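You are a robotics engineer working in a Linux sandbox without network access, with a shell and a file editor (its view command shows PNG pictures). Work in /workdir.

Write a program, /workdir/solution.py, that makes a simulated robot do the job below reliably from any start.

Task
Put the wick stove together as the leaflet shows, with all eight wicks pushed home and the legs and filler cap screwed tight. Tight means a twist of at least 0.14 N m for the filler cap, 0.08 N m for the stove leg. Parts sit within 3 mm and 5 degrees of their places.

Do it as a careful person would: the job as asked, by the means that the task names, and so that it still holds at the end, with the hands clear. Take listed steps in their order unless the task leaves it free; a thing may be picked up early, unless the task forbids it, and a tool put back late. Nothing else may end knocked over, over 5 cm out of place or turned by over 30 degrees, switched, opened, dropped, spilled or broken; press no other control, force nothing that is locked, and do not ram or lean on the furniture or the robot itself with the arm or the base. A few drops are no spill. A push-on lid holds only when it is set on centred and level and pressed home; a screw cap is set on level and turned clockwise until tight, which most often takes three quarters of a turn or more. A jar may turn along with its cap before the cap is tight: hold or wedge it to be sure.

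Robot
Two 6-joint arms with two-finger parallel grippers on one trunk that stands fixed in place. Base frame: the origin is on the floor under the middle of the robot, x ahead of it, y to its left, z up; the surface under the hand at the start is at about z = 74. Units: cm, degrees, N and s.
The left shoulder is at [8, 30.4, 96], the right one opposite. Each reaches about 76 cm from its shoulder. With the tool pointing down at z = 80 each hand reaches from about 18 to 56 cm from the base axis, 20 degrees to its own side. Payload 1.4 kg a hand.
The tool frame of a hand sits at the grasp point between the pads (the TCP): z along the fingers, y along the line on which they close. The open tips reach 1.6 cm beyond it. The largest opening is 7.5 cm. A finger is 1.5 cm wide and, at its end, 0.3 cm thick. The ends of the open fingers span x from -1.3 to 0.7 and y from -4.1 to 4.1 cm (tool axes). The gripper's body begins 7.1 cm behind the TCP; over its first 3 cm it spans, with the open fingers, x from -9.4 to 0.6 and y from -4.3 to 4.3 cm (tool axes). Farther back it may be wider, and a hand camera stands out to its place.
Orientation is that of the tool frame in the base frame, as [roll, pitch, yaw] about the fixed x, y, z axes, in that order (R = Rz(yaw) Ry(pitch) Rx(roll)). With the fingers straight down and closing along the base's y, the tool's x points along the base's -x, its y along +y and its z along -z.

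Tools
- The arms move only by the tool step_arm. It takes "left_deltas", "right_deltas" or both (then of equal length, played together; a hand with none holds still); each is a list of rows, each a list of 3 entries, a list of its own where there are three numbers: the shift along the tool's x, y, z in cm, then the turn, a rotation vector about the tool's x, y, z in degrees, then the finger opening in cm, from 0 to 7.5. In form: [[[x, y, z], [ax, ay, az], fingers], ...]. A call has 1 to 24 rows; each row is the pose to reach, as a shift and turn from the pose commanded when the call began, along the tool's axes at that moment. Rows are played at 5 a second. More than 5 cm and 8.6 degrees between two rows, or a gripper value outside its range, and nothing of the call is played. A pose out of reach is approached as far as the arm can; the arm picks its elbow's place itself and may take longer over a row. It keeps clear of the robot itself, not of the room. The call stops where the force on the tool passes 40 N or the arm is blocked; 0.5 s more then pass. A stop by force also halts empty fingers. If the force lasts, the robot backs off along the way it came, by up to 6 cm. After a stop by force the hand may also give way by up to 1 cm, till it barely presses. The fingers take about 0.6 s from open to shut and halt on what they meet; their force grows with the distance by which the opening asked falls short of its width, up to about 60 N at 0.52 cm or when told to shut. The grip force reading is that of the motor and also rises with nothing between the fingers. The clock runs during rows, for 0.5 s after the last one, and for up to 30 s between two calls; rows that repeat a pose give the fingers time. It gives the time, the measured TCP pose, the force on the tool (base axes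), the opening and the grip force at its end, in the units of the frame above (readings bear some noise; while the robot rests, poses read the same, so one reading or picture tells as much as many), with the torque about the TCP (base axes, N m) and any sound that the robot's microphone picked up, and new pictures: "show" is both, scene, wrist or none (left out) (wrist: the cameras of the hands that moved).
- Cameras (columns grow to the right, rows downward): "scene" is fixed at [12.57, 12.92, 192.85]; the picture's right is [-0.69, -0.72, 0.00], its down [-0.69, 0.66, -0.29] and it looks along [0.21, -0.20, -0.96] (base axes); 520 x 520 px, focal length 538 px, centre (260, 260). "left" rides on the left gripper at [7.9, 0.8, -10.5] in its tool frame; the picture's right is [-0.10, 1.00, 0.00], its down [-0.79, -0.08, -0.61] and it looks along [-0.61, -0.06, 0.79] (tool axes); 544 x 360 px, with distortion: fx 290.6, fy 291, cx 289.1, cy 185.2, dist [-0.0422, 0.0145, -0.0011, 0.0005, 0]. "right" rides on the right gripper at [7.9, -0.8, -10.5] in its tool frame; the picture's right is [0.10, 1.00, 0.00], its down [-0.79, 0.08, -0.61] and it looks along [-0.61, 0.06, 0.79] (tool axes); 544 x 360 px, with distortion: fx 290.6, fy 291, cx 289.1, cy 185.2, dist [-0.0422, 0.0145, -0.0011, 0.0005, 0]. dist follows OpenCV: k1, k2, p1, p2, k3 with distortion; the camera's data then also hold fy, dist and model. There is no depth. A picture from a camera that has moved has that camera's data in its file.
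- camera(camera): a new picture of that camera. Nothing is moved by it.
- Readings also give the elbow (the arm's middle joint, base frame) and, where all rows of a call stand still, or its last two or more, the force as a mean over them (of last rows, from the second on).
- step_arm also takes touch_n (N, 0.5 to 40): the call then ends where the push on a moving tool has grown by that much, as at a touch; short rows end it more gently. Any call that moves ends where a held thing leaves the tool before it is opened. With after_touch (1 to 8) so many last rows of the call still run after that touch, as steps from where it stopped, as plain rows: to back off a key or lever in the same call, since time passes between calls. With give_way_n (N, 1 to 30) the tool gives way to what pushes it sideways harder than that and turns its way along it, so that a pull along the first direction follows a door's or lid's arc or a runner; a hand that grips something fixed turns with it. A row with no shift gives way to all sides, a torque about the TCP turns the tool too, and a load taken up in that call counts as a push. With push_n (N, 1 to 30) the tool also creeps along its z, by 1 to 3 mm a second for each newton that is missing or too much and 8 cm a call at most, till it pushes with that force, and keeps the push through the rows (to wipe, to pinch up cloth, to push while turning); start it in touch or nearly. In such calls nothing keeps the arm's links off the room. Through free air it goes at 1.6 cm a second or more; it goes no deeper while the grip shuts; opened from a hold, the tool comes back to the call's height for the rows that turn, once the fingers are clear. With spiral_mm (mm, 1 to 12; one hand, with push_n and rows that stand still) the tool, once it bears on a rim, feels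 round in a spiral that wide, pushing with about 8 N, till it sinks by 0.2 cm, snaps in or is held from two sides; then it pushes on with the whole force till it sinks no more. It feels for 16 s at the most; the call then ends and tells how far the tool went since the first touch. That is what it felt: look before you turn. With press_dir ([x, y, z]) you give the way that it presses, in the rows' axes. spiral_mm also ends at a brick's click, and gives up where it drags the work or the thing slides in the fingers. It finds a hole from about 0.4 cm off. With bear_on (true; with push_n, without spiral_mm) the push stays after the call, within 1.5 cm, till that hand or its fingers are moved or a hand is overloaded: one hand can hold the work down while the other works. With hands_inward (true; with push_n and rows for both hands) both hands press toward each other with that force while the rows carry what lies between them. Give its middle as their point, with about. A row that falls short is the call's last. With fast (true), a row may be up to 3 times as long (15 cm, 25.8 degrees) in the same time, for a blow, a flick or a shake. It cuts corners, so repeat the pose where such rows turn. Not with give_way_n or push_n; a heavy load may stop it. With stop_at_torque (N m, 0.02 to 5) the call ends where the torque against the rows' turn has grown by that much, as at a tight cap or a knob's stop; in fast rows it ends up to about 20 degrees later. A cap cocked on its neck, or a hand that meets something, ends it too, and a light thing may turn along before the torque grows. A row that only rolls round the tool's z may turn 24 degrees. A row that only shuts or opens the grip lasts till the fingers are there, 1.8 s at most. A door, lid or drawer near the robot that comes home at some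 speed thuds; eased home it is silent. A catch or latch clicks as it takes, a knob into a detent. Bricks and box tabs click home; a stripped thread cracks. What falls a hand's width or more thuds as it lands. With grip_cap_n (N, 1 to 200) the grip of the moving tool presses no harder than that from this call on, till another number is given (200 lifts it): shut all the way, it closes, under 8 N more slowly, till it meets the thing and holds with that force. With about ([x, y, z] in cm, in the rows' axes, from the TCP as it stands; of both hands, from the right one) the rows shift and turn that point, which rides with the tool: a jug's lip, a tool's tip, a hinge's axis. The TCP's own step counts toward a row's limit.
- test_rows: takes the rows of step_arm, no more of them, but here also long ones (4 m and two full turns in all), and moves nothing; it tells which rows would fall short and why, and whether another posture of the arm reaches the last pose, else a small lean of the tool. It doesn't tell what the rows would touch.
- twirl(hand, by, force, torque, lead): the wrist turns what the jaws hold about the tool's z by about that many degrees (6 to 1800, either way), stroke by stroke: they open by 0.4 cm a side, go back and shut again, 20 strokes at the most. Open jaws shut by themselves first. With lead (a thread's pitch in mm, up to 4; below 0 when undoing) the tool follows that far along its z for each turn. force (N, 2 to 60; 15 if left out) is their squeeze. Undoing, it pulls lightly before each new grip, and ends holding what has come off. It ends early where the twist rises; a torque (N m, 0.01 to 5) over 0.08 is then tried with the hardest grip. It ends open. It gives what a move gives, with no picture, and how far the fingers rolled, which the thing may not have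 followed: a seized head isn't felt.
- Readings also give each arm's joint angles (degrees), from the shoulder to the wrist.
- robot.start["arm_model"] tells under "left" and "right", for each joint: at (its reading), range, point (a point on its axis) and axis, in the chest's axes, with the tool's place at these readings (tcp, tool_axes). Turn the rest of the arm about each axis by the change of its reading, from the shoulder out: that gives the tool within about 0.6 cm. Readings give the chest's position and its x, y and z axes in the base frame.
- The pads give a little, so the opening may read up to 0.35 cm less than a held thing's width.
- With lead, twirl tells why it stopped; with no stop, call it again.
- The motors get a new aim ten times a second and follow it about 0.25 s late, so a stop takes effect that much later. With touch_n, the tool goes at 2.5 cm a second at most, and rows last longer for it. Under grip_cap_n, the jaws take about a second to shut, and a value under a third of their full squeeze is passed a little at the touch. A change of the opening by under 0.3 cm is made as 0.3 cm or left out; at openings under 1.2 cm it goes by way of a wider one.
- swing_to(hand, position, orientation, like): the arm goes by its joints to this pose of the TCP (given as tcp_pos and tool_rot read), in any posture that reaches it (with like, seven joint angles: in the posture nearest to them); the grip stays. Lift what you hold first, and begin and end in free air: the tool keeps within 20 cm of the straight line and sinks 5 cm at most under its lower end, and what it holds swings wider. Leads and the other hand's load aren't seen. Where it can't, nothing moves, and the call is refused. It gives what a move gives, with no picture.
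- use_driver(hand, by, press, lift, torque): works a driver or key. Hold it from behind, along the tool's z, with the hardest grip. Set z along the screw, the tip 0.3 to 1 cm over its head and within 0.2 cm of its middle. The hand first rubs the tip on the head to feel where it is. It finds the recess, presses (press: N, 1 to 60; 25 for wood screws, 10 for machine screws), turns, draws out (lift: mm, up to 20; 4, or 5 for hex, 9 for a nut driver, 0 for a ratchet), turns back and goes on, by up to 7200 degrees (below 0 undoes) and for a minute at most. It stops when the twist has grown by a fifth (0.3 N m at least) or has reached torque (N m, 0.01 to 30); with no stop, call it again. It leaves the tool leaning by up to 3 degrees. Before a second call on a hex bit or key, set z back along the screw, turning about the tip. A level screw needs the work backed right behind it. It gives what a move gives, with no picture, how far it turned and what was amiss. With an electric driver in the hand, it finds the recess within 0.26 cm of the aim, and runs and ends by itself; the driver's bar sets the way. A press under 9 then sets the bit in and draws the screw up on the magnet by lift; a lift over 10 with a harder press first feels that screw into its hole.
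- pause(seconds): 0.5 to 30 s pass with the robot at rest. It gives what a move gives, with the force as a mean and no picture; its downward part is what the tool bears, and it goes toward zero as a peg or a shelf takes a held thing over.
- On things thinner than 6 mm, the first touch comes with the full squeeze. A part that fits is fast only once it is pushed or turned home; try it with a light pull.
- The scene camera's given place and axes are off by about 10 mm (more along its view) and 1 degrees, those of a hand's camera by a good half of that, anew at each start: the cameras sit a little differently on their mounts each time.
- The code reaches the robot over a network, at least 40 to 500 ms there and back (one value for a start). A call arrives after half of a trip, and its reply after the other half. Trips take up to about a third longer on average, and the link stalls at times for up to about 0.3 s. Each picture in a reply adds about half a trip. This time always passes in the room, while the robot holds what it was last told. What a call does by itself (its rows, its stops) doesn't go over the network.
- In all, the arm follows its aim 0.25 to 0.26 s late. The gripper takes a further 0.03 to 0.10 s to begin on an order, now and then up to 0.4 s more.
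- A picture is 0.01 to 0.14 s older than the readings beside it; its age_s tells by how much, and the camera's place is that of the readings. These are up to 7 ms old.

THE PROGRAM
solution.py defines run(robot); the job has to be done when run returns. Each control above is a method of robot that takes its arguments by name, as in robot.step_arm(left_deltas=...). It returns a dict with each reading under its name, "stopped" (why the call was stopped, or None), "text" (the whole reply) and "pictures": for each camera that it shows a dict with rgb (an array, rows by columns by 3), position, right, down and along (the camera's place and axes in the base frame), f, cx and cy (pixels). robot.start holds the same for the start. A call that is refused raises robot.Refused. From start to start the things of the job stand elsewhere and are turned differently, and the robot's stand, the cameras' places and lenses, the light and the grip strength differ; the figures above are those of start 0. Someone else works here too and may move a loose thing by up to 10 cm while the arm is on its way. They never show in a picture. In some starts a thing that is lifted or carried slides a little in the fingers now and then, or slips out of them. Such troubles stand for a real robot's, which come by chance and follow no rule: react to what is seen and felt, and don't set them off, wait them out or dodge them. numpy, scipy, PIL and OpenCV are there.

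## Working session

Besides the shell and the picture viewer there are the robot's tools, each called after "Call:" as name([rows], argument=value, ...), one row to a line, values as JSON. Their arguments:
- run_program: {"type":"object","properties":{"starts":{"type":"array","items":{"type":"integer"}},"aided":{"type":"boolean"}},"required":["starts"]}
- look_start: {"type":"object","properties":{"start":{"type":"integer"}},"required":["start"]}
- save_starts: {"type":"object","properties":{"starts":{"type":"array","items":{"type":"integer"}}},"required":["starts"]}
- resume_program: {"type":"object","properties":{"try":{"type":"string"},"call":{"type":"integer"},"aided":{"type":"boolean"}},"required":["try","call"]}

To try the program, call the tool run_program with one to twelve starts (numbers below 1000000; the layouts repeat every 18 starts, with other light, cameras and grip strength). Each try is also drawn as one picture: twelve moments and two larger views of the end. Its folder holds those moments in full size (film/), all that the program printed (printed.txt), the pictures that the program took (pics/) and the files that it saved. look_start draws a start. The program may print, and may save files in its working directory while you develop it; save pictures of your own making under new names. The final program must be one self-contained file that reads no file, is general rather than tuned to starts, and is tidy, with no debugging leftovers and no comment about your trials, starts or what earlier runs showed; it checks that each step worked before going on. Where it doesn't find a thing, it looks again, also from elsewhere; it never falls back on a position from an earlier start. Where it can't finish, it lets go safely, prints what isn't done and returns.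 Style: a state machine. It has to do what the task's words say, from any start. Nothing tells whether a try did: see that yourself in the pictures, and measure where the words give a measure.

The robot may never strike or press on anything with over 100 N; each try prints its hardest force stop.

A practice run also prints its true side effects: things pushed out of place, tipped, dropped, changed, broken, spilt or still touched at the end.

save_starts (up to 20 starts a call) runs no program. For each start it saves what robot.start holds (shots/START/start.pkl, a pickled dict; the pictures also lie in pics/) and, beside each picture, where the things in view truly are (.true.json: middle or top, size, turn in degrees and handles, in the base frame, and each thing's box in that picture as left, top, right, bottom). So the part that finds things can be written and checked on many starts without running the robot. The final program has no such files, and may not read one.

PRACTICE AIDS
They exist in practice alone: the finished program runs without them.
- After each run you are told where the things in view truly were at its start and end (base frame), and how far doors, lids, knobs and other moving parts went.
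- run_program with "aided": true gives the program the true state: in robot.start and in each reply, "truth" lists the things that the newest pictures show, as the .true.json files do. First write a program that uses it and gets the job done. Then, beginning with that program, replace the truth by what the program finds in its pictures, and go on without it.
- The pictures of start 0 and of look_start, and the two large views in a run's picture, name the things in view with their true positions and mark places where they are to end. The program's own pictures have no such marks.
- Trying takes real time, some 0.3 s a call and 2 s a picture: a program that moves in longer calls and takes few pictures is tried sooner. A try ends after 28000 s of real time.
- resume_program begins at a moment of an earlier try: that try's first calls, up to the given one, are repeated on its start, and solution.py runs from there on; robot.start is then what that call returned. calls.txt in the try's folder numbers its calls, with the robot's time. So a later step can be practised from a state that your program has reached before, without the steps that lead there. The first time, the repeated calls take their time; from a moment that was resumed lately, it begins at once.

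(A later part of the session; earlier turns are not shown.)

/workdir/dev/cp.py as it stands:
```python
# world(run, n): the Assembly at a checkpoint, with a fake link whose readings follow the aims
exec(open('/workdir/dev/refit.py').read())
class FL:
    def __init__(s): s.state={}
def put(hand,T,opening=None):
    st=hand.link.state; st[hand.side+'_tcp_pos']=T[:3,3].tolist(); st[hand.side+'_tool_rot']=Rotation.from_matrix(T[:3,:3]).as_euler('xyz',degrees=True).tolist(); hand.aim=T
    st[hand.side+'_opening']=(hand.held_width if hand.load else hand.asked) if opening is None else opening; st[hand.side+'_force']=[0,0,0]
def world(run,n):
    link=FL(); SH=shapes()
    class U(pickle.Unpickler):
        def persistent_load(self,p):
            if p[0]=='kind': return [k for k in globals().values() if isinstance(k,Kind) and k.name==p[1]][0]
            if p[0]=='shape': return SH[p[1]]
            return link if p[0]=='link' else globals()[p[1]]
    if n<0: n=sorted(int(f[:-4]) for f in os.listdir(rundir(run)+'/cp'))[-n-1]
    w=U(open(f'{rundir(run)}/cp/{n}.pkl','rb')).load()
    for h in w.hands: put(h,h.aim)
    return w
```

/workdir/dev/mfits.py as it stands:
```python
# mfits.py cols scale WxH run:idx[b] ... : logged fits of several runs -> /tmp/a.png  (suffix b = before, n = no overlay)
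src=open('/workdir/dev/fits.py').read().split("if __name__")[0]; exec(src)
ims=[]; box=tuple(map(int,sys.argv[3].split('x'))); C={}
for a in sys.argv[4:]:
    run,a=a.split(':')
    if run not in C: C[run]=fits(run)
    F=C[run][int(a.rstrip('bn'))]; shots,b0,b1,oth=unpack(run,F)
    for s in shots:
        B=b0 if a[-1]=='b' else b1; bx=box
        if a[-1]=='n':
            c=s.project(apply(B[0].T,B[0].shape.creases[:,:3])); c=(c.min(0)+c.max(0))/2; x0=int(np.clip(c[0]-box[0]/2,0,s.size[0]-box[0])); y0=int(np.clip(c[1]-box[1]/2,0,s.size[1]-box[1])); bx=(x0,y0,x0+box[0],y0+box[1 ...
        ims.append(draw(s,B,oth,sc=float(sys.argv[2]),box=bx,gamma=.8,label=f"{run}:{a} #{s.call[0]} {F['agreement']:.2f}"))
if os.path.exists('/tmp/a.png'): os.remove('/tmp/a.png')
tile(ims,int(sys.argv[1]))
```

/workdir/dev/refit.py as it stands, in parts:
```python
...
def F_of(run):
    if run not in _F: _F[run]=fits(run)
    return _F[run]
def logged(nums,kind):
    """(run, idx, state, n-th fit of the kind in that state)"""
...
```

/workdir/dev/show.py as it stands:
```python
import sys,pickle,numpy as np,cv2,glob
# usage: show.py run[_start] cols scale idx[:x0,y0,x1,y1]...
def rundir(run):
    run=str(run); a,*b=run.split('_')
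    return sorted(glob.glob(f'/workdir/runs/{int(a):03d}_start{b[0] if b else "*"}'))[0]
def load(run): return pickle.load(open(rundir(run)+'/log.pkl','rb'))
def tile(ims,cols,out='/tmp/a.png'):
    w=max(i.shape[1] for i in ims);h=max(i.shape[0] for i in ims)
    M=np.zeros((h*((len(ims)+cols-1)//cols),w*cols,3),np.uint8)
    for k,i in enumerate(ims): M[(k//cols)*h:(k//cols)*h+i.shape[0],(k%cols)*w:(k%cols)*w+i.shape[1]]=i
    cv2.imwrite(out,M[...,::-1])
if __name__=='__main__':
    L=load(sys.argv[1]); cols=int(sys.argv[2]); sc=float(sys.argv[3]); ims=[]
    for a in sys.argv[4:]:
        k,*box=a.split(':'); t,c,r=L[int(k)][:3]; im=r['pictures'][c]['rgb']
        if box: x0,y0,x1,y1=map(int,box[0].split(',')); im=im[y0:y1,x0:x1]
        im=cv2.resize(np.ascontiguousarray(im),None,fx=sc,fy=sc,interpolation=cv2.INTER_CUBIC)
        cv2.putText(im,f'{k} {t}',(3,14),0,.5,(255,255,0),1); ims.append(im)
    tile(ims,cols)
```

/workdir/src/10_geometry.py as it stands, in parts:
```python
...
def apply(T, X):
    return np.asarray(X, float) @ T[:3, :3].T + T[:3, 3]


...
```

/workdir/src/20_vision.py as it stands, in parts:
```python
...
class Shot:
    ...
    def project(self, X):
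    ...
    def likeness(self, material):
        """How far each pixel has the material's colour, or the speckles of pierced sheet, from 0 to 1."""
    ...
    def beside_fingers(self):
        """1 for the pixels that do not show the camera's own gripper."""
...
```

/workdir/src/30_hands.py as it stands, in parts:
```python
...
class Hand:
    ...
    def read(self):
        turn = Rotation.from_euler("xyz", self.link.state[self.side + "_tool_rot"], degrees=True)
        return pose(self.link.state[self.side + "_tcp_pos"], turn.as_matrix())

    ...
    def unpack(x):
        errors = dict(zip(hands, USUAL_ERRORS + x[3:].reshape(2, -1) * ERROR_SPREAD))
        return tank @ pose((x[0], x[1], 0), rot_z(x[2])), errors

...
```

```bash
cd /workdir && sed -n '1,330p' src/20_vision.py
```

```text
# ---------------------------------------------------------------------------------------------
# Shapes and their edges in a picture
# ---------------------------------------------------------------------------------------------

# Materials. At an edge, the one listed first tells which change of colour to look for.
# Cast iron shows light where it faces up, and dark elsewhere.
(FINGER, HOLE, COTTON, RED, GREEN, BRASS, PAPER, LIP, BORE, INSIDE, LIT, IRON, SHEET, STEEL, WOOD,
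 NOTHING, CAST) = range(17)
CONTRAST = {FINGER: (-0.5, -0.5, -0.5), HOLE: (-0.6, -0.4, 0.0), (COTTON, WOOD): (-0.7, -0.2, 1.5),
            RED: (0.6, -1.0, 0.0), GREEN: (-1.0, 0.9, 0.0), BRASS: (0.45, 0.35, -1.0),
            PAPER: (0.3, 0.3, 0.3), LIP: (0.4, 0.4, 0.4), INSIDE: (-0.4, -0.4, -0.2),
            LIT: (0.6, -1.8, 1.3), IRON: (-0.5, -0.5, 0.0),
            WOOD: (1.0, -0.3, -0.7), (GREEN, BRASS): (-1.0, 0.5, 0.5), (LIT, IRON): (0.4, 0.4, 0.4),
            (COTTON, GREEN): (1.0, -0.9, 0.3), (COTTON, BRASS): (-0.45, -0.35, 1.0)}

# Colours, as ranges of log(red / green), log(blue / green) and log(brightness) against the table's.
COLOURS = {COTTON: ((0.045, 0.21), (-0.15, 0.14), (-0.45, 2)), LIP: ((0.04, 0.17), (-0.09, 0.16), (-0.6, 2)),
           LIT: ((0.04, 0.18), (0.015, 0.17), (-0.8, 0.45)), IRON: ((0.035, 0.19), (0.0, 0.18), (-3, -0.2)),
           BRASS: ((0.1, 0.6), (-2, -0.55), (-3, 2)), RED: ((0.55, 3), (-0.6, 0.2), (-3, 2)),
           GREEN: ((-2, -0.2), (-0.45, 0.05), (-3, 2)), WOOD: ((0.17, 0.45), (-0.48, -0.16), (-3, 2))}
COMMON_TINTS = np.array([(0, 0), (0.28, -0.29), (0.09, 0.07)])  # table, wood and grey
TABLE_TINT = np.array([-0.08, -0.07])


def contrast_table():
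    table = np.zeros((NOTHING + 1, NOTHING + 1, 3), np.float32)
    for a, b in itertools.combinations(range(NOTHING + 1), 2):
        table[a, b] = CONTRAST.get((a, b), CONTRAST.get(a, 0.0))
        table[b, a] = -table[a, b]
    return table


EDGE_CONTRAST = contrast_table()


class Shape:
    """Turned surfaces with axes along z, and flat faces, each of some material."""

    def __init__(self, step=0.3):
        self.step = step
        self.cones = np.zeros((0, 8))
        self.triangles = np.zeros((0, 3, 3))
        self.triangle_material = np.zeros(0, int)
        self.creases = np.zeros((0, 6))

    def circle(self, radius, z, at=(0, 0)):
        count = int(np.clip(2 * np.pi * radius / self.step, 14, 100))
        a = np.arange(count) * 360.0 / count
        return np.stack([at[0] + radius * cosd(a), at[1] + radius * sind(a), z + 0 * a,
                         -sind(a), cosd(a), 0 * a], 1)

    def turned(self, profile, material, at=(0, 0), inner=None, creased=True):
        """Adds the surface of a profile of (radius, z), listed from the foot up and inwards."""
        for (r0, z0), (r1, z1) in zip(profile, profile[1:]):
            z1 += 1e-3 * (z0 == z1)
            row = [at[0], at[1], r0, z0, r1, z1, material, material if inner is None else inner]
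            self.cones = np.vstack([self.cones, row])
        self.creases = np.vstack([self.creases] + [self.circle(r, z, at) for r, z in profile if r and creased])
        return self

    def face(self, corners, material):
        """Adds a flat face; all of it must be in sight from its first corner."""
        P = np.array(corners, float)
        fan = [[P[0], P[i], P[i + 1]] for i in range(1, len(P) - 1)]
        self.triangles = np.concatenate([self.triangles, fan])
        self.triangle_material = np.r_[self.triangle_material, [material] * len(fan)]
        for a, b in zip(P, np.roll(P, -1, 0)):
            count = int(np.clip(round(norm(b - a) / self.step), 1, 40))
            share = (np.arange(count)[:, None] + 0.5) / count
            line = np.c_[a + share * (b - a), np.tile(unit(b - a), (count, 1))]
            self.creases = np.vstack([self.creases, line])
        self.creases = self.creases[np.unique(self.creases[:, :3].round(3), axis=0, return_index=True)[1]]
        return self

    def loft(self, sections, material):
        """Adds the solid that joins cross-sections with equally many corners."""
        self.face(sections[0], material).face(sections[-1], material)
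        for A, B in zip(sections, sections[1:]):
            for i in range(len(A)):
                self.face([A[i - 1], A[i], B[i], B[i - 1]], material)
        return self

    def box(self, low, high, material, T=np.eye(4)):
        plan = [(low[0], low[1]), (high[0], low[1]), (high[0], high[1]), (low[0], high[1])]
        return self.loft([apply(T, [(x, y, z) for x, y in plan]) for z in (low[2], high[2])], material)

    def cast(self, eye, rays, up):
        """Distance to, and material of, what each ray meets first."""
        depths, materials = [np.full((len(rays), 1), 1e6)], [np.full((len(rays), 1), NOTHING)]
        if len(self.cones):
            cx, cy, r0, z0, r1, z1, outer, inner = self.cones.T
            slope = (r1 - r0) / (z1 - z0)
            ox, oy, r = eye[0] - cx, eye[1] - cy, r0 + slope * (eye[2] - z0)
            dx, dy, dz = rays[:, :1], rays[:, 1:2], rays[:, 2:]
            a = dx * dx + dy * dy - (slope * dz) ** 2
            b = ox * dx + oy * dy - r * slope * dz
            square = b * b - a * (ox * ox + oy * oy - r * r)
            root = np.sqrt(np.maximum(square, 0))
            for sign, material in ((-1, outer), (1, inner)):
                t = (sign * root - b) / a
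                z = eye[2] + t * dz
                depths.append(np.where((square > 0) & (t > 0) & ((z - z0) * (z - z1) <= 0), t, np.inf))
                materials.append(np.broadcast_to(material.astype(int), t.shape))
        if len(self.triangles):
            V = self.triangles - eye
            normals = np.cross(V, np.roll(V, -1, 1))
            volume = (V[:, 0] * normals[:, 1]).sum(1)
            sides = np.einsum("rk,tek->ert", rays, normals * np.sign(volume)[:, None, None])
            depths.append(np.where(sides.min(0) >= 0, np.abs(volume) / (sides.sum(0) + 1e-12), np.inf))
            shade = np.where(np.abs(unit(normals.sum(1)) @ up) > 0.7, LIT, IRON)
            material = np.where(self.triangle_material == CAST, shade, self.triangle_material)
            materials.append(np.broadcast_to(material, depths[-1].shape))
        depths, materials = np.hstack(depths), np.hstack(materials)
        first = np.arange(len(rays)), depths.argmin(1)
        return depths[first], materials[first]

    def outline(self, eye):
        """Points and directions of all creases and of the turned surfaces' flanks."""
        lines = [self.creases]
        for cx, cy, r0, z0, r1, z1, _, _ in self.cones:
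            count = int(abs(z1 - z0) / self.step)
            slope = (r1 - r0) / (z1 - z0)
            cosine = (r0 + slope * (eye[2] - z0)) / np.hypot(eye[0] - cx, eye[1] - cy)
            if count == 0 or abs(cosine) >= 1:
                continue
            share = (np.arange(count)[:, None] + 0.5) / count
            for sign in (-1, 1):
                a = heading(eye - (cx, cy, 0)) + sign * np.degrees(np.arccos(cosine))
                foot, top = polar(r0, a, z0), polar(r1, a, z1)
                lines.append(np.c_[(cx, cy, 0) + foot + share * (top - foot),
                                   np.tile(unit(top - foot), (count, 1))])
        lines = np.vstack(lines)
        return lines[:, :3], lines[:, 3:]


class Body:
    """A shape at a pose."""

    def __init__(self, shape, T):
        self.shape, self.T = shape, T

    @property
    def place(self):
        return self.T[:3, 3]

    def cast(self, eye, rays):
        return self.shape.cast(apply(inverse(self.T), eye), rays @ self.T[:3, :3], self.T[2, :3])


class Shot:
    """A picture, the pose T of its camera, and the robot's own parts that show in it."""

    def __init__(self, picture, T, fingers):
        self.focal = np.array([picture["f"], picture.get("fy", picture["f"])], float)
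        self.centre = np.array([picture["cx"], picture["cy"]], float)
        self.lens = np.array(picture.get("dist", np.zeros(5)), float)
        self.size = np.array(np.shape(picture["rgb"])[1::-1])
        self.T = T
        self.fingers = [(f.shape, inverse(self.T) @ f.T) for f in fingers]
        self.take_in(cv2.GaussianBlur(np.asarray(picture["rgb"], np.float32), (0, 0), 0.7))

    def take_in(self, rgb):
        light = cv2.GaussianBlur(rgb.mean(2), (0, 0), 4)[..., None] + 40
        self.slopes = [cv2.Sobel(rgb, cv2.CV_32F, *d) * 20 / light for d in ((1, 0), (0, 1))]
        self.relief = rgb.min(2) * 100 / light[..., 0]
        self.rgb, self.tints, self.maps = rgb, balanced_tints(rgb), {}

    @property
    def eye(self):
        return self.T[:3, 3]

    def from_pose(self, T, fingers=None):
        """The same picture with its camera at another pose."""
        shot = copy.copy(self)
        shot.T = T
        if fingers is not None:
            shot.fingers = [(f.shape, inverse(T) @ f.T) for f in fingers]
        return shot

    def own_parts(self):
        return [Body(shape, self.T @ T) for shape, T in self.fingers]

    def project(self, X):
        Y = apply(inverse(self.T), X)
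        depth = np.maximum(Y[..., 2], 0.1)
        x, y = Y[..., 0] / depth, Y[..., 1] / depth
        k1, k2, p1, p2, _ = self.lens
        r2 = x * x + y * y
        gain = 1 + k1 * r2 + k2 * r2 * r2
        bent = np.stack([x * gain + 2 * p1 * x * y + p2 * (r2 + 2 * x * x),
                         y * gain + 2 * p2 * x * y + p1 * (r2 + 2 * y * y)], -1)
        return bent * self.focal + self.centre

    def rays(self, pixels):
        flat = (np.asarray(pixels, float).reshape(-1, 1, 2) - self.centre) / self.focal
        flat = cv2.undistortPoints(flat, np.eye(3), self.lens)[:, 0] if len(flat) else flat[:, 0]
        return unit(np.c_[flat, np.ones(len(flat))]) @ self.T[:3, :3].T

    def shows(self, pixels, margin=3):
        return ((pixels > margin) & (pixels < self.size - 1 - margin)).all(-1)

    def likeness(self, material):
        """How far each pixel has the material's colour, or the speckles of pierced sheet, from 0 to 1."""
        if material == SHEET:
            speckles = cv2.GaussianBlur(np.sqrt(np.abs(cv2.cornerMinEigenVal(self.relief, 3))), (0, 0), 2)
            return np.clip(speckles - 1.5, 0, 1)
        if material not in self.maps:
            low, high = np.array(COLOURS[material], np.float32).T
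            inside = np.minimum(self.tints - low, high - self.tints) / np.float32((0.04, 0.04, 0.2))
            self.maps[material] = np.clip(0.5 + inside.min(2), 0, 1)
        return self.maps[material]

    def beside_fingers(self):
        """1 for the pixels that do not show the camera's own gripper."""
        if FINGER not in self.maps:
            pixels = np.stack(np.meshgrid(*(np.arange(2, n, 4) for n in self.size)), -1)
            own = cast_all(self.own_parts(), self.eye, self.rays(pixels))[1] != NOTHING
            free = 1 - grown(own.reshape(pixels.shape[:2]).astype(np.float32), 3)
            self.maps[FINGER] = cv2.resize(free, self.size, interpolation=cv2.INTER_NEAREST)
        return self.maps[FINGER]

    def without_cloth(self):
        """The same picture with a blue checked cloth painted over, but not the larger faces that lie on it."""
        red, blue, light = np.moveaxis(self.tints, 2, 0)
        cloth = grown(cv2.medianBlur(np.uint8((blue > 0.22) & (red < 0.03)), 5), 33)
        plain = np.uint8(np.hypot(*map(norm, self.slopes)) < 5)
        _, patches, sizes, middles = cv2.connectedComponentsWithStats(plain, connectivity=4)
        rays = self.rays(middles)
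        stretch = rays @ self.T[:3, 2] / np.maximum(-rays[:, 2], 0.1)
        areas = sizes[:, cv2.CC_STAT_AREA] * ((self.eye[2] - TABLE) / self.focal[0]) ** 2 * stretch ** 3
        kept = grown(plain * (areas > 2.8)[patches], 5) | (blue < -0.2) | (blue < 0.2) & (light < -0.6)
        table = self.rgb.reshape(-1, 3)[np.abs(self.tints).sum(2).argmin()]
        shot = copy.copy(self)
        shot.take_in(np.where((cloth > kept)[..., None], table, self.rgb))
        return shot

    def edge_strength(self, pixels, normals, contrast):
        """How well the picture at pixels [edge, trial] shows each edge's change of colour."""
        sx, sy = (sample(s, pixels) for s in self.slopes)
        across = sx * normals[:, None, :1] + sy * normals[:, None, 1:]
        known = np.abs(contrast).sum(1)[:, None] > 0
        return np.where(known, (across * contrast[:, None]).sum(-1), 0.6 * norm(across))


def balanced_tints(rgb):
    """The colours of a picture, freed of the camera's cast and gain."""
    logs = np.log(rgb + 8)
    tints = np.stack([logs[..., 0] - logs[..., 1], logs[..., 2] - logs[..., 1], logs.mean(2)], 2)
    some = tints[::8, ::8].reshape(-1, 3)
    casts = TABLE_TINT + np.array(list(itertools.product(np.arange(-0.06, 0.061, 0.015), repeat=2)))
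    near = np.stack([np.exp(-(cdist(casts + tint, some[:, :2]) / 0.025) ** 2) for tint in COMMON_TINTS])
    best = np.sqrt(near.mean(2)).sum(0).argmax()
    weights = near[:2, best].sum(0) + 1e-6
    return tints - np.float32([*casts[best], np.average(some[:, 2], weights=weights)])


def stated_camera(picture):
    U, _, Vt = np.linalg.svd(np.stack([picture["right"], picture["down"], picture["along"]], 1))
    return pose(picture["position"], U @ Vt)


def sample(image, pixels):
    """Image values at pixels [n, m, 2]; 0 outside the image."""
    pixels = np.clip(pixels, -9, 9999).astype(np.float32)
    return cv2.remap(image, pixels[..., 0], pixels[..., 1], cv2.INTER_LINEAR)


def grown(image, size):
    return cv2.dilate(image, np.ones((size, size), np.uint8))


def cast_all(bodies, eye, rays):
    depths, materials = (np.array(v) for v in zip(*[b.cast(eye, rays) for b in bodies]))
    first = depths.argmin(0), np.arange(len(rays))
    return depths[first], materials[first]


class Edges:
    """The points at which some bodies should show an edge in a shot."""

    def __init__(self, shot, bodies, others=()):
        self.shot = shot
        scene = [*bodies, *others, *shot.own_parts()]
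        outlines = [(b.T, *b.shape.outline(apply(inverse(b.T), shot.eye))) for b in bodies]
        X = np.vstack([apply(T, points) for T, points, _ in outlines])
        along = np.vstack([directions @ T[:3, :3].T for T, _, directions in outlines])
        keep = shot.shows(shot.project(X))
        keep[keep] = cast_all(scene, shot.eye, unit(X[keep] - shot.eye))[0] > norm(X[keep] - shot.eye) - 0.06
        X, along = X[keep], along[keep]
        pixels = shot.project(X)
        normals = unit((shot.project(X + 0.01 * along) - pixels)[:, ::-1] * (1, -1))
        probes = pixels + np.array([-1.6, -0.1, 0.1, 1.6])[:, None, None] * normals
        m = cast_all(scene, shot.eye, shot.rays(probes))[1].reshape(4, -1)
        keep = (m[0] == m[1]) & (m[2] == m[3]) & (m[1] != m[2])
        if shot.fingers:
            keep &= m.min(0) != FINGER
        self.X, self.normals, self.sides = X[keep], normals[keep], m[1:3].T[keep]
        self.contrast = EDGE_CONTRAST[m[2], m[1]][keep]

    def __len__(self):
        return len(self.X)

    def thinned(self, count):
        keep = np.unique(np.linspace(0, len(self) - 1, min(count, len(self))).astype(int))
        self.X, self.normals, self.sides, self.contrast = (
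            values[keep] for values in (self.X, self.normals, self.sides, self.contrast))
        return self

    def scores(self, pixels):
        """Mean clipped edge strength for trial places pixels [edge, trial]."""
        return np.clip(self.shot.edge_strength(pixels, self.normals, self.contrast), -10, 25).mean(0)

    def colour_scores(self, pixels, material, likeness):
        """How far the material's colour lies on its side of the outline, and only there."""
        side = np.diff((self.sides == material).astype(int))[:, 0]
        step = (5.0 if material == SHEET else 1.8) * (side[:, None] * self.normals)[side != 0, None]
        if len(step) == 0:
            return np.zeros(pixels.shape[1])
        inner, outer = (sample(likeness, pixels[side != 0] + d) for d in (step, -1.5 * step))
        return (inner - outer).mean(0)

    def best_shift(self, reach):
        """The shift of the whole outline in the picture that matches best."""
        steps = np.arange(-reach, reach + 1, 2.0 if reach > 12 else 1.0)
        shifts = np.stack(np.meshgrid(steps, steps), -1).reshape(-1, 2)
        few = copy.copy(self).thinned(120)
        scores = few.scores(self.shot.project(few.X)[:, None] + shifts)
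        return shifts[np.argmax(scores * (1 - 0.1 * (norm(shifts) / reach) ** 2))]

    def search(self, pixels, reach):
```

```bash
cd /workdir && sed -n '330,490p' src/20_vision.py; grep -n "REST" src/25_parts.py; python3 dev/mfits.py 5 1.0 250x200 33_49:583b 33_49:593 33_49:601 33_49:609 33_49:631 33_49:634 33_49:636 33_49:638b 33_49:642b 33_49:650b | tail -3
```

```text
    def search(self, pixels, reach):
        """The strongest edge near each of the pixels along its normal: place and strength."""
        steps = np.arange(-reach - 0.5, reach + 0.51, 0.5)
        trials = pixels[:, None] + steps[:, None] * self.normals[:, None]
        strength = self.shot.edge_strength(trials, self.normals, self.contrast)
        i = np.clip((strength * np.exp(-0.5 * (steps / reach) ** 2)).argmax(1), 1, len(steps) - 2)
        a, b, c = (strength[np.arange(len(i)), i + k] for k in (-1, 0, 1))
        offset = steps[i] + 0.5 * np.clip(0.5 * (a - c) / np.minimum(a - 2 * b + c, -1e-6), -1, 1)
        return pixels + offset[:, None] * self.normals, b


class Fit:
    """The outcome of a fit: the motion that it made, and how well the edges then agree."""

    def __init__(self, motion, agreement, points):
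        self.motion, self.agreement, self.points = motion, agreement, points

    def good(self, agreement=0.5, points=15):
        return self.agreement >= agreement and self.points >= points


def fit(shots, bodies, spread, others=(), frame=None, jump=0, reaches=(5, 3.5, 2.5, 2, 2)):
    """Moves the bodies together till their edges lie on those in the shots.

    spread: how far they may be off, as three shifts along and three turns about frame's axes.
    jump: how far off they may be in all or each of the pictures, in pixels, if more than the first reach.
    """
    frame = pose(bodies[0].place) if frame is None else frame
    start = [b.T for b in bodies]
    spread, x = np.asarray(spread, float), np.zeros(6)
    jumps = dict(zip(shots, np.broadcast_to(jump, len(shots))))
    motion, agreement, count = np.eye(4), 0.0, 0
    for turn, reach in enumerate(reaches):
        if turn in (0, 1, 3):
            sets = [e for e in (Edges(s, bodies, others) for s in shots) if len(e) >= 4]
            local = [apply(inverse(motion @ frame), e.X) for e in sets]
        if not sets:
            return Fit(motion, 0.0, 0)
        targets, clear = [], []
        for e, P in zip(sets, local):
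            shift = e.best_shift(jumps[e.shot]) if jumps[e.shot] and turn == 0 else 0.0
            found, strength = e.search(e.shot.project(apply(motion @ frame, P)) + shift, reach)
            targets.append(found)
            clear.append(np.clip((strength - 2) / 10, 0, 1))
        clear = np.concatenate(clear)
        weights = clear * np.concatenate([np.full(len(e), min(1.0, 60 / len(e))) for e in sets])
        for inner in range(4):
            F = motion @ frame
            rows, errors = [], []
            for e, P, found in zip(sets, local, targets):
                X = apply(F, P)
                pixels = e.shot.project(X)
                pull = np.stack([((e.shot.project(X + 0.01 * axis) - pixels) * e.normals).sum(1) / 0.01
                                 for axis in F[:3, :3].T], 1)
                rows.append(np.c_[pull, np.radians(np.cross(P, pull))])
                errors.append(((found - pixels) * e.normals).sum(1))
            J, errors = np.vstack(rows), np.concatenate(errors)
            tolerance = max(0.8, reach / 4) + (np.max(jump) if turn == inner == 0 else 0)
            w = weights / (1 + (errors / tolerance) ** 2) / 0.7 ** 2
            x += np.linalg.solve(J.T @ (J * w[:, None]) + np.diag(spread ** -2),
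                                 J.T @ (w * errors) - x / spread ** 2)
            motion = frame @ pose(x[:3], from_rotvec(x[3:])) @ inverse(frame)
        for b, T in zip(bodies, start):
            b.T = motion @ T
        count, share = len(errors), np.concatenate([np.full(len(e), min(1.0, 40 / len(e))) for e in sets])
        agreement = float(np.average((np.abs(errors) < 1.2) & (clear > 0.25 * clear.max()), weights=share))
    return Fit(motion, agreement, count)


def match(shots, bodies, spread, enough=0.7, tries=5, frame=None, jump=0, **options):
    """Fits from several starting poses within the spread and keeps the best outcome."""
    frame = pose(bodies[0].place) if frame is None else frame
    start, best = [b.T for b in bodies], Fit(np.eye(4), -1.0, 0)
    chance = np.random.default_rng(1)
    for scatter, leap in [(0, 1), (0, 0.3)] + [(1, 1)] * (tries - 1):
        x = chance.uniform(-1, 1, 6) * spread * scatter
        nudge = frame @ pose(x[:3], from_rotvec(x[3:])) @ inverse(frame)
        for b, T in zip(bodies, start):
            b.T = nudge @ T
        outcome = fit(shots, bodies, spread, frame=nudge @ frame, jump=np.multiply(jump, leap), **options)
        if outcome.agreement > best.agreement:
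            best = Fit(outcome.motion @ nudge, outcome.agreement, outcome.points)
        if best.agreement >= enough:
            break
    for b, T in zip(bodies, start):
        b.T = best.motion @ T
    return best


SCAN_STEP, SCAN_TILE, FARTHEST = 0.3, 20, 65.0


def grid(low, high):
    x, y = (np.arange(a, b, SCAN_STEP) for a, b in zip(low[:2], high[:2]))
    return np.stack(np.meshgrid(x, y, [TABLE], indexing="ij"), -1)[:, :, 0]


class Cover:
    """What hides places from a camera: all within the outlines of some things, and what lies behind others."""

    def __init__(self, outlined, blocks):
        self.hulls, self.blocks = [apply(thing.T, thing.kind.hull) for thing in outlined], blocks

    def free(self, shot):
        """1 for the pixels that show neither the gripper nor one of the outlined things."""
        free = shot.beside_fingers().copy()
        for points in self.hulls:
            points = points[apply(inverse(shot.T), points)[:, 2] > 2]
            if len(points) > 2:
                corners = cv2.convexHull(np.clip(shot.project(points), -3000, 3000).astype(np.int32))
                cv2.fillConvexPoly(free, corners, 0)
                cv2.polylines(free, [corners], True, 0, 5)
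        return free

    def sight(self, shot, points, free=None):
        """How well each of a grid of points can be made out, from 0 to 1."""
        free = self.free(shot) if free is None else free
        pixels, distance = shot.project(points), norm(points - shot.eye)
        clear = (sample(free, pixels) > 0.5) & shot.shows(pixels, 10) & (distance < FARTHEST)
        for block in self.blocks:
            back = inverse(block.T)
            clear[clear] = ~block.kind.solid.hides(apply(back, shot.eye), apply(back, points[clear]))
        return clear * np.minimum(1, 32 / distance) ** 2


class Sketch:
    """What is looked for in a search: a shape in some postures, a point on it and its colour there."""

    def __init__(self, shape, mark, colour, least, turns=(0,), posture=np.eye(4)):
        self.shape, self.mark, self.colour, self.least = shape, np.array(mark, float), colour, least
        self.postures = [pose(R=rot_z(a)) @ posture for a in turns]

    def scan(self, shot, likeness, posture, places, wanted):
        """How well a shot shows the sketch at those of a grid of places that are wanted."""
        scores = np.zeros(places.shape[:2], np.float32)
        bare = shot.from_pose(shot.T, ())
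        for i, j in itertools.product(*(range(0, n, SCAN_TILE) for n in places.shape[:2])):
            part = np.s_[i:i + SCAN_TILE, j:j + SCAN_TILE]
            if wanted[part].any():
                spots = places[part][wanted[part]]
                edges = Edges(bare, [Body(self.shape, shifted(posture, spots.mean(0)))]).thinned(40)
                if len(edges) >= 8:
                    pixels = shot.project(edges.X[:, None] + (spots - spots.mean(0)))
                    sharp = np.clip(edges.scores(pixels) / 12, 0, 1)
                    fitting = sharp if self.colour is None else edges.colour_scores(pixels, self.colour, likeness)
                    scores[part][wanted[part]] = np.sqrt(sharp * np.maximum(fitting, 0))
        return grown(scores, 5)

    def evidence(self, shots, places, cover):
        """How well the shots together show each posture at each of the places, from 0 to 1."""
        total, count = np.zeros((len(self.postures), *places.shape[:2])), np.zeros(places.shape[:2])
        marks = places + apply(self.postures[0], self.mark)
        for shot in shots:
            free = cover.free(shot)
            sight = cover.sight(shot, marks, free)
            likeness = free if self.colour is None else free * shot.likeness(self.colour)
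            wanted = sight * sample(grown(likeness, 3), shot.project(marks)) > 0.1
            total += [sight * self.scan(shot, likeness, posture, places, wanted) for posture in self.postures]
            count += sight
        return np.array([cv2.GaussianBlur(t / (count + 0.5), (0, 0), 1) for t in total])
270:REST = Kind("pan rest", rest_shape(IRON), Solid(boxes=[((-1.5, -0.43, 0), (1.5, 0.43, 2)),
276:COUNTS = {CASING: 1, WIDE: 1, NARROW: 1, SPREADER: 1, WICK: 8, LEG: 3, RING: 1, CAP: 1, REST: 3}
293:    REST: [Sketch(REST.guises[1], (0, 0, 3.03), LIT, 0.21, range(0, 180, 15)),
294:           Sketch(REST.guises[1], (0, 0.43, 1.5), LIT, 0.23, range(0, 360, 20), REST.lying)]}
```

View /tmp/a.png

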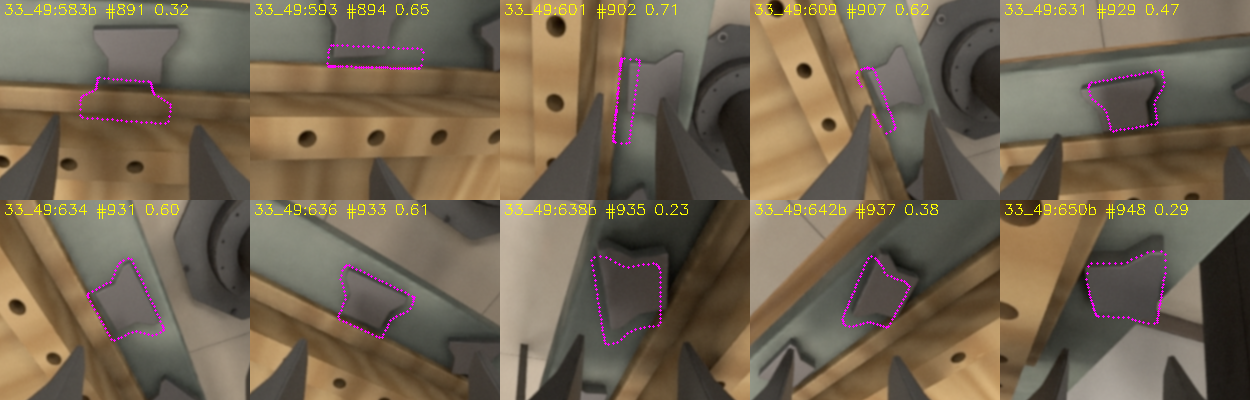

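```bash
cd /workdir && cat dev/refit.py; cat dev/hooks.py | sed -n '1,200p' | grep -n "def \|truth\|pickle" | head -30; sed -n '/^def rest_shape/,/^$/p' src/25_parts.py; sed -n '/^class Kind/,/^class Thing/p' src/25_parts.py; sed -n '266,300p' src/25_parts.py
```

```text
# helpers: logged(runs, kind, when) -> list of (run, idx); refit(run, idx, **changes)
exec(open('/workdir/dev/fits.py').read().split("if __name__")[0])
import re
_F={}
def F_of(run):
    if run not in _F: _F[run]=fits(run)
    return _F[run]
def logged(nums,kind):
    """(run, idx, state, n-th fit of the kind in that state)"""
    out=[]
    for num in nums:
        for d in sorted(glob.glob(f'/workdir/runs/{num:03d}_start*')):
            run=f"{num}_{d.split('start')[-1]}"; state='';n=0
            for l in open(d+'/log.txt'):
                if l.startswith('-- '): state=l.split()[1]; n=0
                m=re.match(r'\s+fit(\d+) '+kind+r' \[',l)
                if m: out.append((run,int(m[1]),state,n)); n+=1
    return out
def refit(run,idx,spread=None,**k):
    F=F_of(run)[idx]; shots,b0,b1,oth=unpack(run,F); T0=b0[0].T
    out=match(shots,b0,F['spread'] if spread is None else spread,*F['a'],**{**F['k'],'others':oth,**k})
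    return out,shots,b0,oth,T0
def brief(out,T0,z=0):
    c=apply(T0,(0,0,z)); R=T0[:3,:3].T
    return f"a{out.agreement:.2f} n{out.points:<3d} d{','.join('%5.2f'%x for x in R@(apply(out.motion,c)-c))} r{','.join('%4.1f'%x for x in R@to_rotvec(out.motion))}"
def save(ims,cols):
    if os.path.exists('/tmp/a.png'): os.remove('/tmp/a.png')
    tile(ims,cols)
4:import os, io, pickle, time, sys, traceback
7:def note(*a):
10:def _logged(self, control, **k):
17:        extra = {a[-25:]: b for a, b in r.items() if not a.startswith(('left', 'right', 'chest')) and a not in ('stopped', 'text', 'clock', 'pictures', 'truth', 'arm_model') and 'so far' not in a}
27:def _init(self, picture, *a, **k):
30:def _shapes():
36:def match(shots, bodies, spread, *a, **k):
47:def _ev(self, shots, places, hulls):
53:class _P(pickle.Pickler):
54:    def persistent_id(self, o):
59:    def reducer_override(self, o):
62:def checkpoint(obj, label='', quiet=False):
66:def restore(path, link):
67:    class U(pickle.Unpickler):
68:        def persistent_load(self, p):
74:def truth(link, name): return [t for t in link.state.get('truth', []) if t['name'] == name]
75:def dev_run(body):
76:    def run(robot):
82:            pickle.dump((DEV['fits'], DEV['pics']), open('fits.pkl', 'wb')); note('real %.0f s' % (time.time() - DEV['t0']))
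def rest_shape(material):
    half = [(1.5, 1.48), (2.2, 2.45), (2.2, 3.03)]
    profile = half + [(-x, z) for x, z in half[::-1]] + [(-1.5, 0), (1.5, 0)]
    return Shape(0.25).loft([[(x, y, z) for x, z in profile] for y in (-0.43, 0.43)], material)

class Kind:
    """What is known of a sort of part beforehand."""

    def __init__(self, name, shape, solid, grips=(), turns=15, rough_grips=(), reversible=False, guises=()):
        """The part is alike after each of the turns and, if reversible, upside down.

        Rough grips only serve to get it out of a corner. In other light it may look like one of its guises.
        """
        self.name, self.shape, self.solid, self.grips, self.rough_grips = name, shape, solid, grips, rough_grips
        self.turns, self.reversible = [pose(R=rot_z(a)) for a in range(0, 360, turns)], reversible
        self.round, self.guises = turns <= 15, [shape, *guises]
        for grip in rough_grips:
            grip.rough = True
        self.hull = solid.surface()
        self.height = self.hull[:, 2].max()
        self.radius = norm(self.hull[:, :2]).max()
        self.halo = np.array([polar(self.radius + 1.2, a, z) for a in range(0, 360, 45) for z in (0, self.height / 3)])
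        self.lying = self.resting(90)

    def resting(self, angle):
        """The posture of the part when it is tipped by an angle, with its middle over the place."""
        T = pose(R=rot_x(angle)) @ pose(-self.height / 2 * UP)
        return raised(T, -apply(T, self.hull)[:, 2].min())

    def alike(self, T):
        """All poses that cannot be told from the given one."""
        ends = (0, 180) if self.reversible and tilt(T) > 45 else (0,)
        return [T @ about(self.height / 2 * UP, rot_y(a)) @ turn for a in ends for turn in self.turns]


class Thing(Body):
           rough_grips=rough_grips_lying((3, 7, 11.8), 0.5, 1.45))
RING = Kind("top ring", ring_shape(), Solid([(0, 0, 6.03, 10.4, 0, 0.35), (0, 0, 6.03, 6.33, 0, 1.6)] + [
    (*apply(slot, (x, 0, 0))[:2], 0, 0.9, 0, 1.2) for slot in SLOTS for x in (-1, 1)]),
            grips_on_wall(8.2, 0.25, 0.6, 4.37, 1.4, (-25, 0, 25)), turns=120)
REST = Kind("pan rest", rest_shape(IRON), Solid(boxes=[((-1.5, -0.43, 0), (1.5, 0.43, 2)),
                                                   ((-2.2, -0.43, 1.9), (2.2, 0.43, 3.03))]),
            [Grip((0, 0, 2.72), 0.6, 90, pitch, 4.4) for pitch in PITCHES]
            + [Grip((0, 0, 2.2), 0.8, 0, pitch, 0.85, cost_at_seat=18.0) for pitch in PITCHES]
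            + grips_lying(2.72, 0.25, 4.4), 180, rough_rest_grips(), guises=[rest_shape(CAST)])

COUNTS = {CASING: 1, WIDE: 1, NARROW: 1, SPREADER: 1, WICK: 8, LEG: 3, RING: 1, CAP: 1, REST: 3}
RACK_ON_BOARD = pose((-14.0, 0.25, 1.0))
LEG_STANDS = [pose((-12.5, y, 1.0)) for y in (9.7, 3.9, -1.9)]


SKETCHES = {
    TANK: [Sketch(plain_tank_shape(), (-6.5, 3.5, TANK_TOP), GREEN, 0.04)],
    LEAFLET: [Sketch(LEAFLET.shape, (2, 0, 5), None, 0.02, range(-12, 13, 2))],
    WICK_BOARD: [Sketch(WICK_BOARD.shape, (0, 0, 1), None, 0.04, (-2, 0, 2))],
    RING_BOARD: [Sketch(RING_BOARD.shape, (0, 0, 1), None, 0.04, (-2, 0, 2))],
    CASING: [Sketch(barrel(5.5, 12.5, RED), (0, 0, 7), RED, 0.1)],
    WIDE: [Sketch(barrel(4.3, 9.8, SHEET), (0, 0, 6), SHEET, 0.15)],
    NARROW: [Sketch(barrel(2.6, 7.0, SHEET), (0, 0, 4.5), SHEET, 0.15)],
    SPREADER: [Sketch(SPREADER.shape, (0, 0, 1), BRASS, 0.12)],
    LEG: [Sketch(LEG.shape, (0, 0, 7), None, 0.2)],
    RING: [Sketch(plain_ring_shape(), (-8.3, 0, 0.3), IRON, 0.13, posture=pose(1.2 * UP))],
    CAP: [Sketch(CAP.shape, (0, 0, 1), BRASS, 0.13)],
    REST: [Sketch(REST.guises[1], (0, 0, 3.03), LIT, 0.21, range(0, 180, 15)),
           Sketch(REST.guises[1], (0, 0.43, 1.5), LIT, 0.23, range(0, 360, 20), REST.lying)]}
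FALLEN = {
    CASING: [Sketch(barrel(5.5, 12.5, RED), (0, 0, 6.2), RED, 0.1, range(0, 180, 10), CASING.lying)],
    WIDE: [Sketch(barrel(4.3, 9.8, SHEET), (0, 2, 4.9), SHEET, 0.15, range(0, 180, 10), WIDE.lying)],
    NARROW: [Sketch(barrel(2.6, 7.0, SHEET), (0, 1, 3.5), SHEET, 0.15, range(0, 180, 10), NARROW.lying)],
    WICK: [Sketch(WICK.shape, (0, 0, 5.2), COTTON, 0.2, range(0, 180, 6), WICK.lying)],
    LEG: [Sketch(LEG.shape, (0, 0, 7), None, 0.2, range(0, 180, 6), LEG.lying)]}
```

```bash
cd /workdir && cat dev/fits.py | head -60; cat > dev/restlooks.py <<'E'
# LOOKS: close single looks at rests: (run, idx, shot, believed T, others)
exec(open('/workdir/dev/cp.py').read())
def looks(nums,kind='pan rest',states=('pick_up','recover','fetch')):
    out=[];seen=set()
    for run,idx,state,n in logged(nums,kind):
        F=F_of(run)[idx]
        key=(run,str([s[0] for s in F['shots']]))
        if state in states and len(F['shots'])==1 and key not in seen:
            seen.add(key); out.append((run,idx))
    return out
E
cat > /tmp/t2.py <<'E'
exec(open('/workdir/dev/restlooks.py').read())
L=looks([33]); print(len(L)); 
import collections; print(collections.Counter(r for r,_ in L))
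print(F_of('33_49')[543].keys())
E
python3 /tmp/t2.py
```

```text
# fits.py run cols scale WxH idx... : draws logged fits -> /tmp/a.png
exec(open('/workdir/dev/lib.py').read())
from show import rundir
def shapes():
    d={('kind',k.name):k.shape for k in globals().values() if isinstance(k,Kind) and k.shape}
    d.update({('finger',s):f for s,f in FINGER_SHAPES.items()}); d['palm',0]=PALM
    d.update({('sketch',k.name+str(i)):x.shape for k in COUNTS|SKETCHES for i,x in enumerate(SKETCHES.get(k,[])+FALLEN.get(k,[])) if x.shape is not k.shape}); return d
def picture(run,call):
    F=sorted(glob.glob(rundir(run)+'/pics/*.png'),key=lambda f:int(os.path.basename(f).split('_')[0])); f=F[call[2]-NP[run]][:-4]
    p=json.load(open(f+'.json')); p['rgb']=cv2.imread(f+'.png')[...,::-1]; return p
def unpack(run,F):
    SH=shapes(); B=lambda L:[Body(SH[n],T.copy()) for n,T in L if n in SH]; shots=[]
    for call,T,fing in F['shots']:
        s=Shot(picture(run,call),T,()); s.fingers=[(SH[n],t) for n,t in fing]; s.call=call; shots.append(s)
    return shots,B(F['before']),B(F['after']),B(F['k']['others'])
NP={}
def fits(run):
    F,NP[run]=pickle.load(open(rundir(run)+'/fits.pkl','rb')); return F
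if __name__=='__main__':
    run=sys.argv[1]; FS=fits(run); ims=[]; box=tuple(map(int,sys.argv[4].split('x')))
    for a in sys.argv[5:]:
        F=FS[int(a.rstrip('b'))]; shots,b0,b1,oth=unpack(run,F)
        for s in shots: ims.append(draw(s,b0 if a[-1]=='b' else b1,oth,sc=float(sys.argv[3]),box=box,gamma=.8,label=f"{a} #{s.call[0]} {F['agreement']:.2f}"))
    tile(ims,int(sys.argv[2]))
97
Counter({'33_49': 39, '33_38': 22, '33_39': 13, '33_43': 8, '33_44': 7, '33_53': 4, '33_83': 4})
dict_keys(['shots', 'before', 'after', 'spread', 'a', 'k', 'agreement'])
```

```bash
cd /workdir && cat > /tmp/t2.py <<'E'
exec(open('/workdir/dev/restlooks.py').read())
L=looks([33]); ims=[]
sel=L[::4]
for run,idx in sel:
    shots,b0,b1,oth=unpack(run,F_of(run)[idx]); s=shots[0]
    c=s.project(apply(b0[0].T,(0,0,1.5))).astype(np.float32)
    m=np.maximum(s.likeness(LIT),s.likeness(IRON)); m=0.5+(m-0.5)*s.beside_fingers()
    a=cv2.getRectSubPix(s.rgb.astype(np.uint8),(140,140),tuple(map(float,c)))[...,::-1]
    b=cv2.getRectSubPix((m*255).astype(np.uint8),(140,140),tuple(map(float,c)))
    im=np.hstack([a,np.dstack([b]*3)]).copy(); cv2.putText(im,f'{run}:{idx}',(2,12),0,.4,(0,255,255)); ims.append(im)
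while len(ims)%5: ims.append(ims[0]*0)
cv2.imwrite('/tmp/a.png',np.vstack([np.hstack(ims[i:i+5]) for i in range(0,len(ims),5)]))
E
python3 /tmp/t2.py
```

```text
(no output)
```

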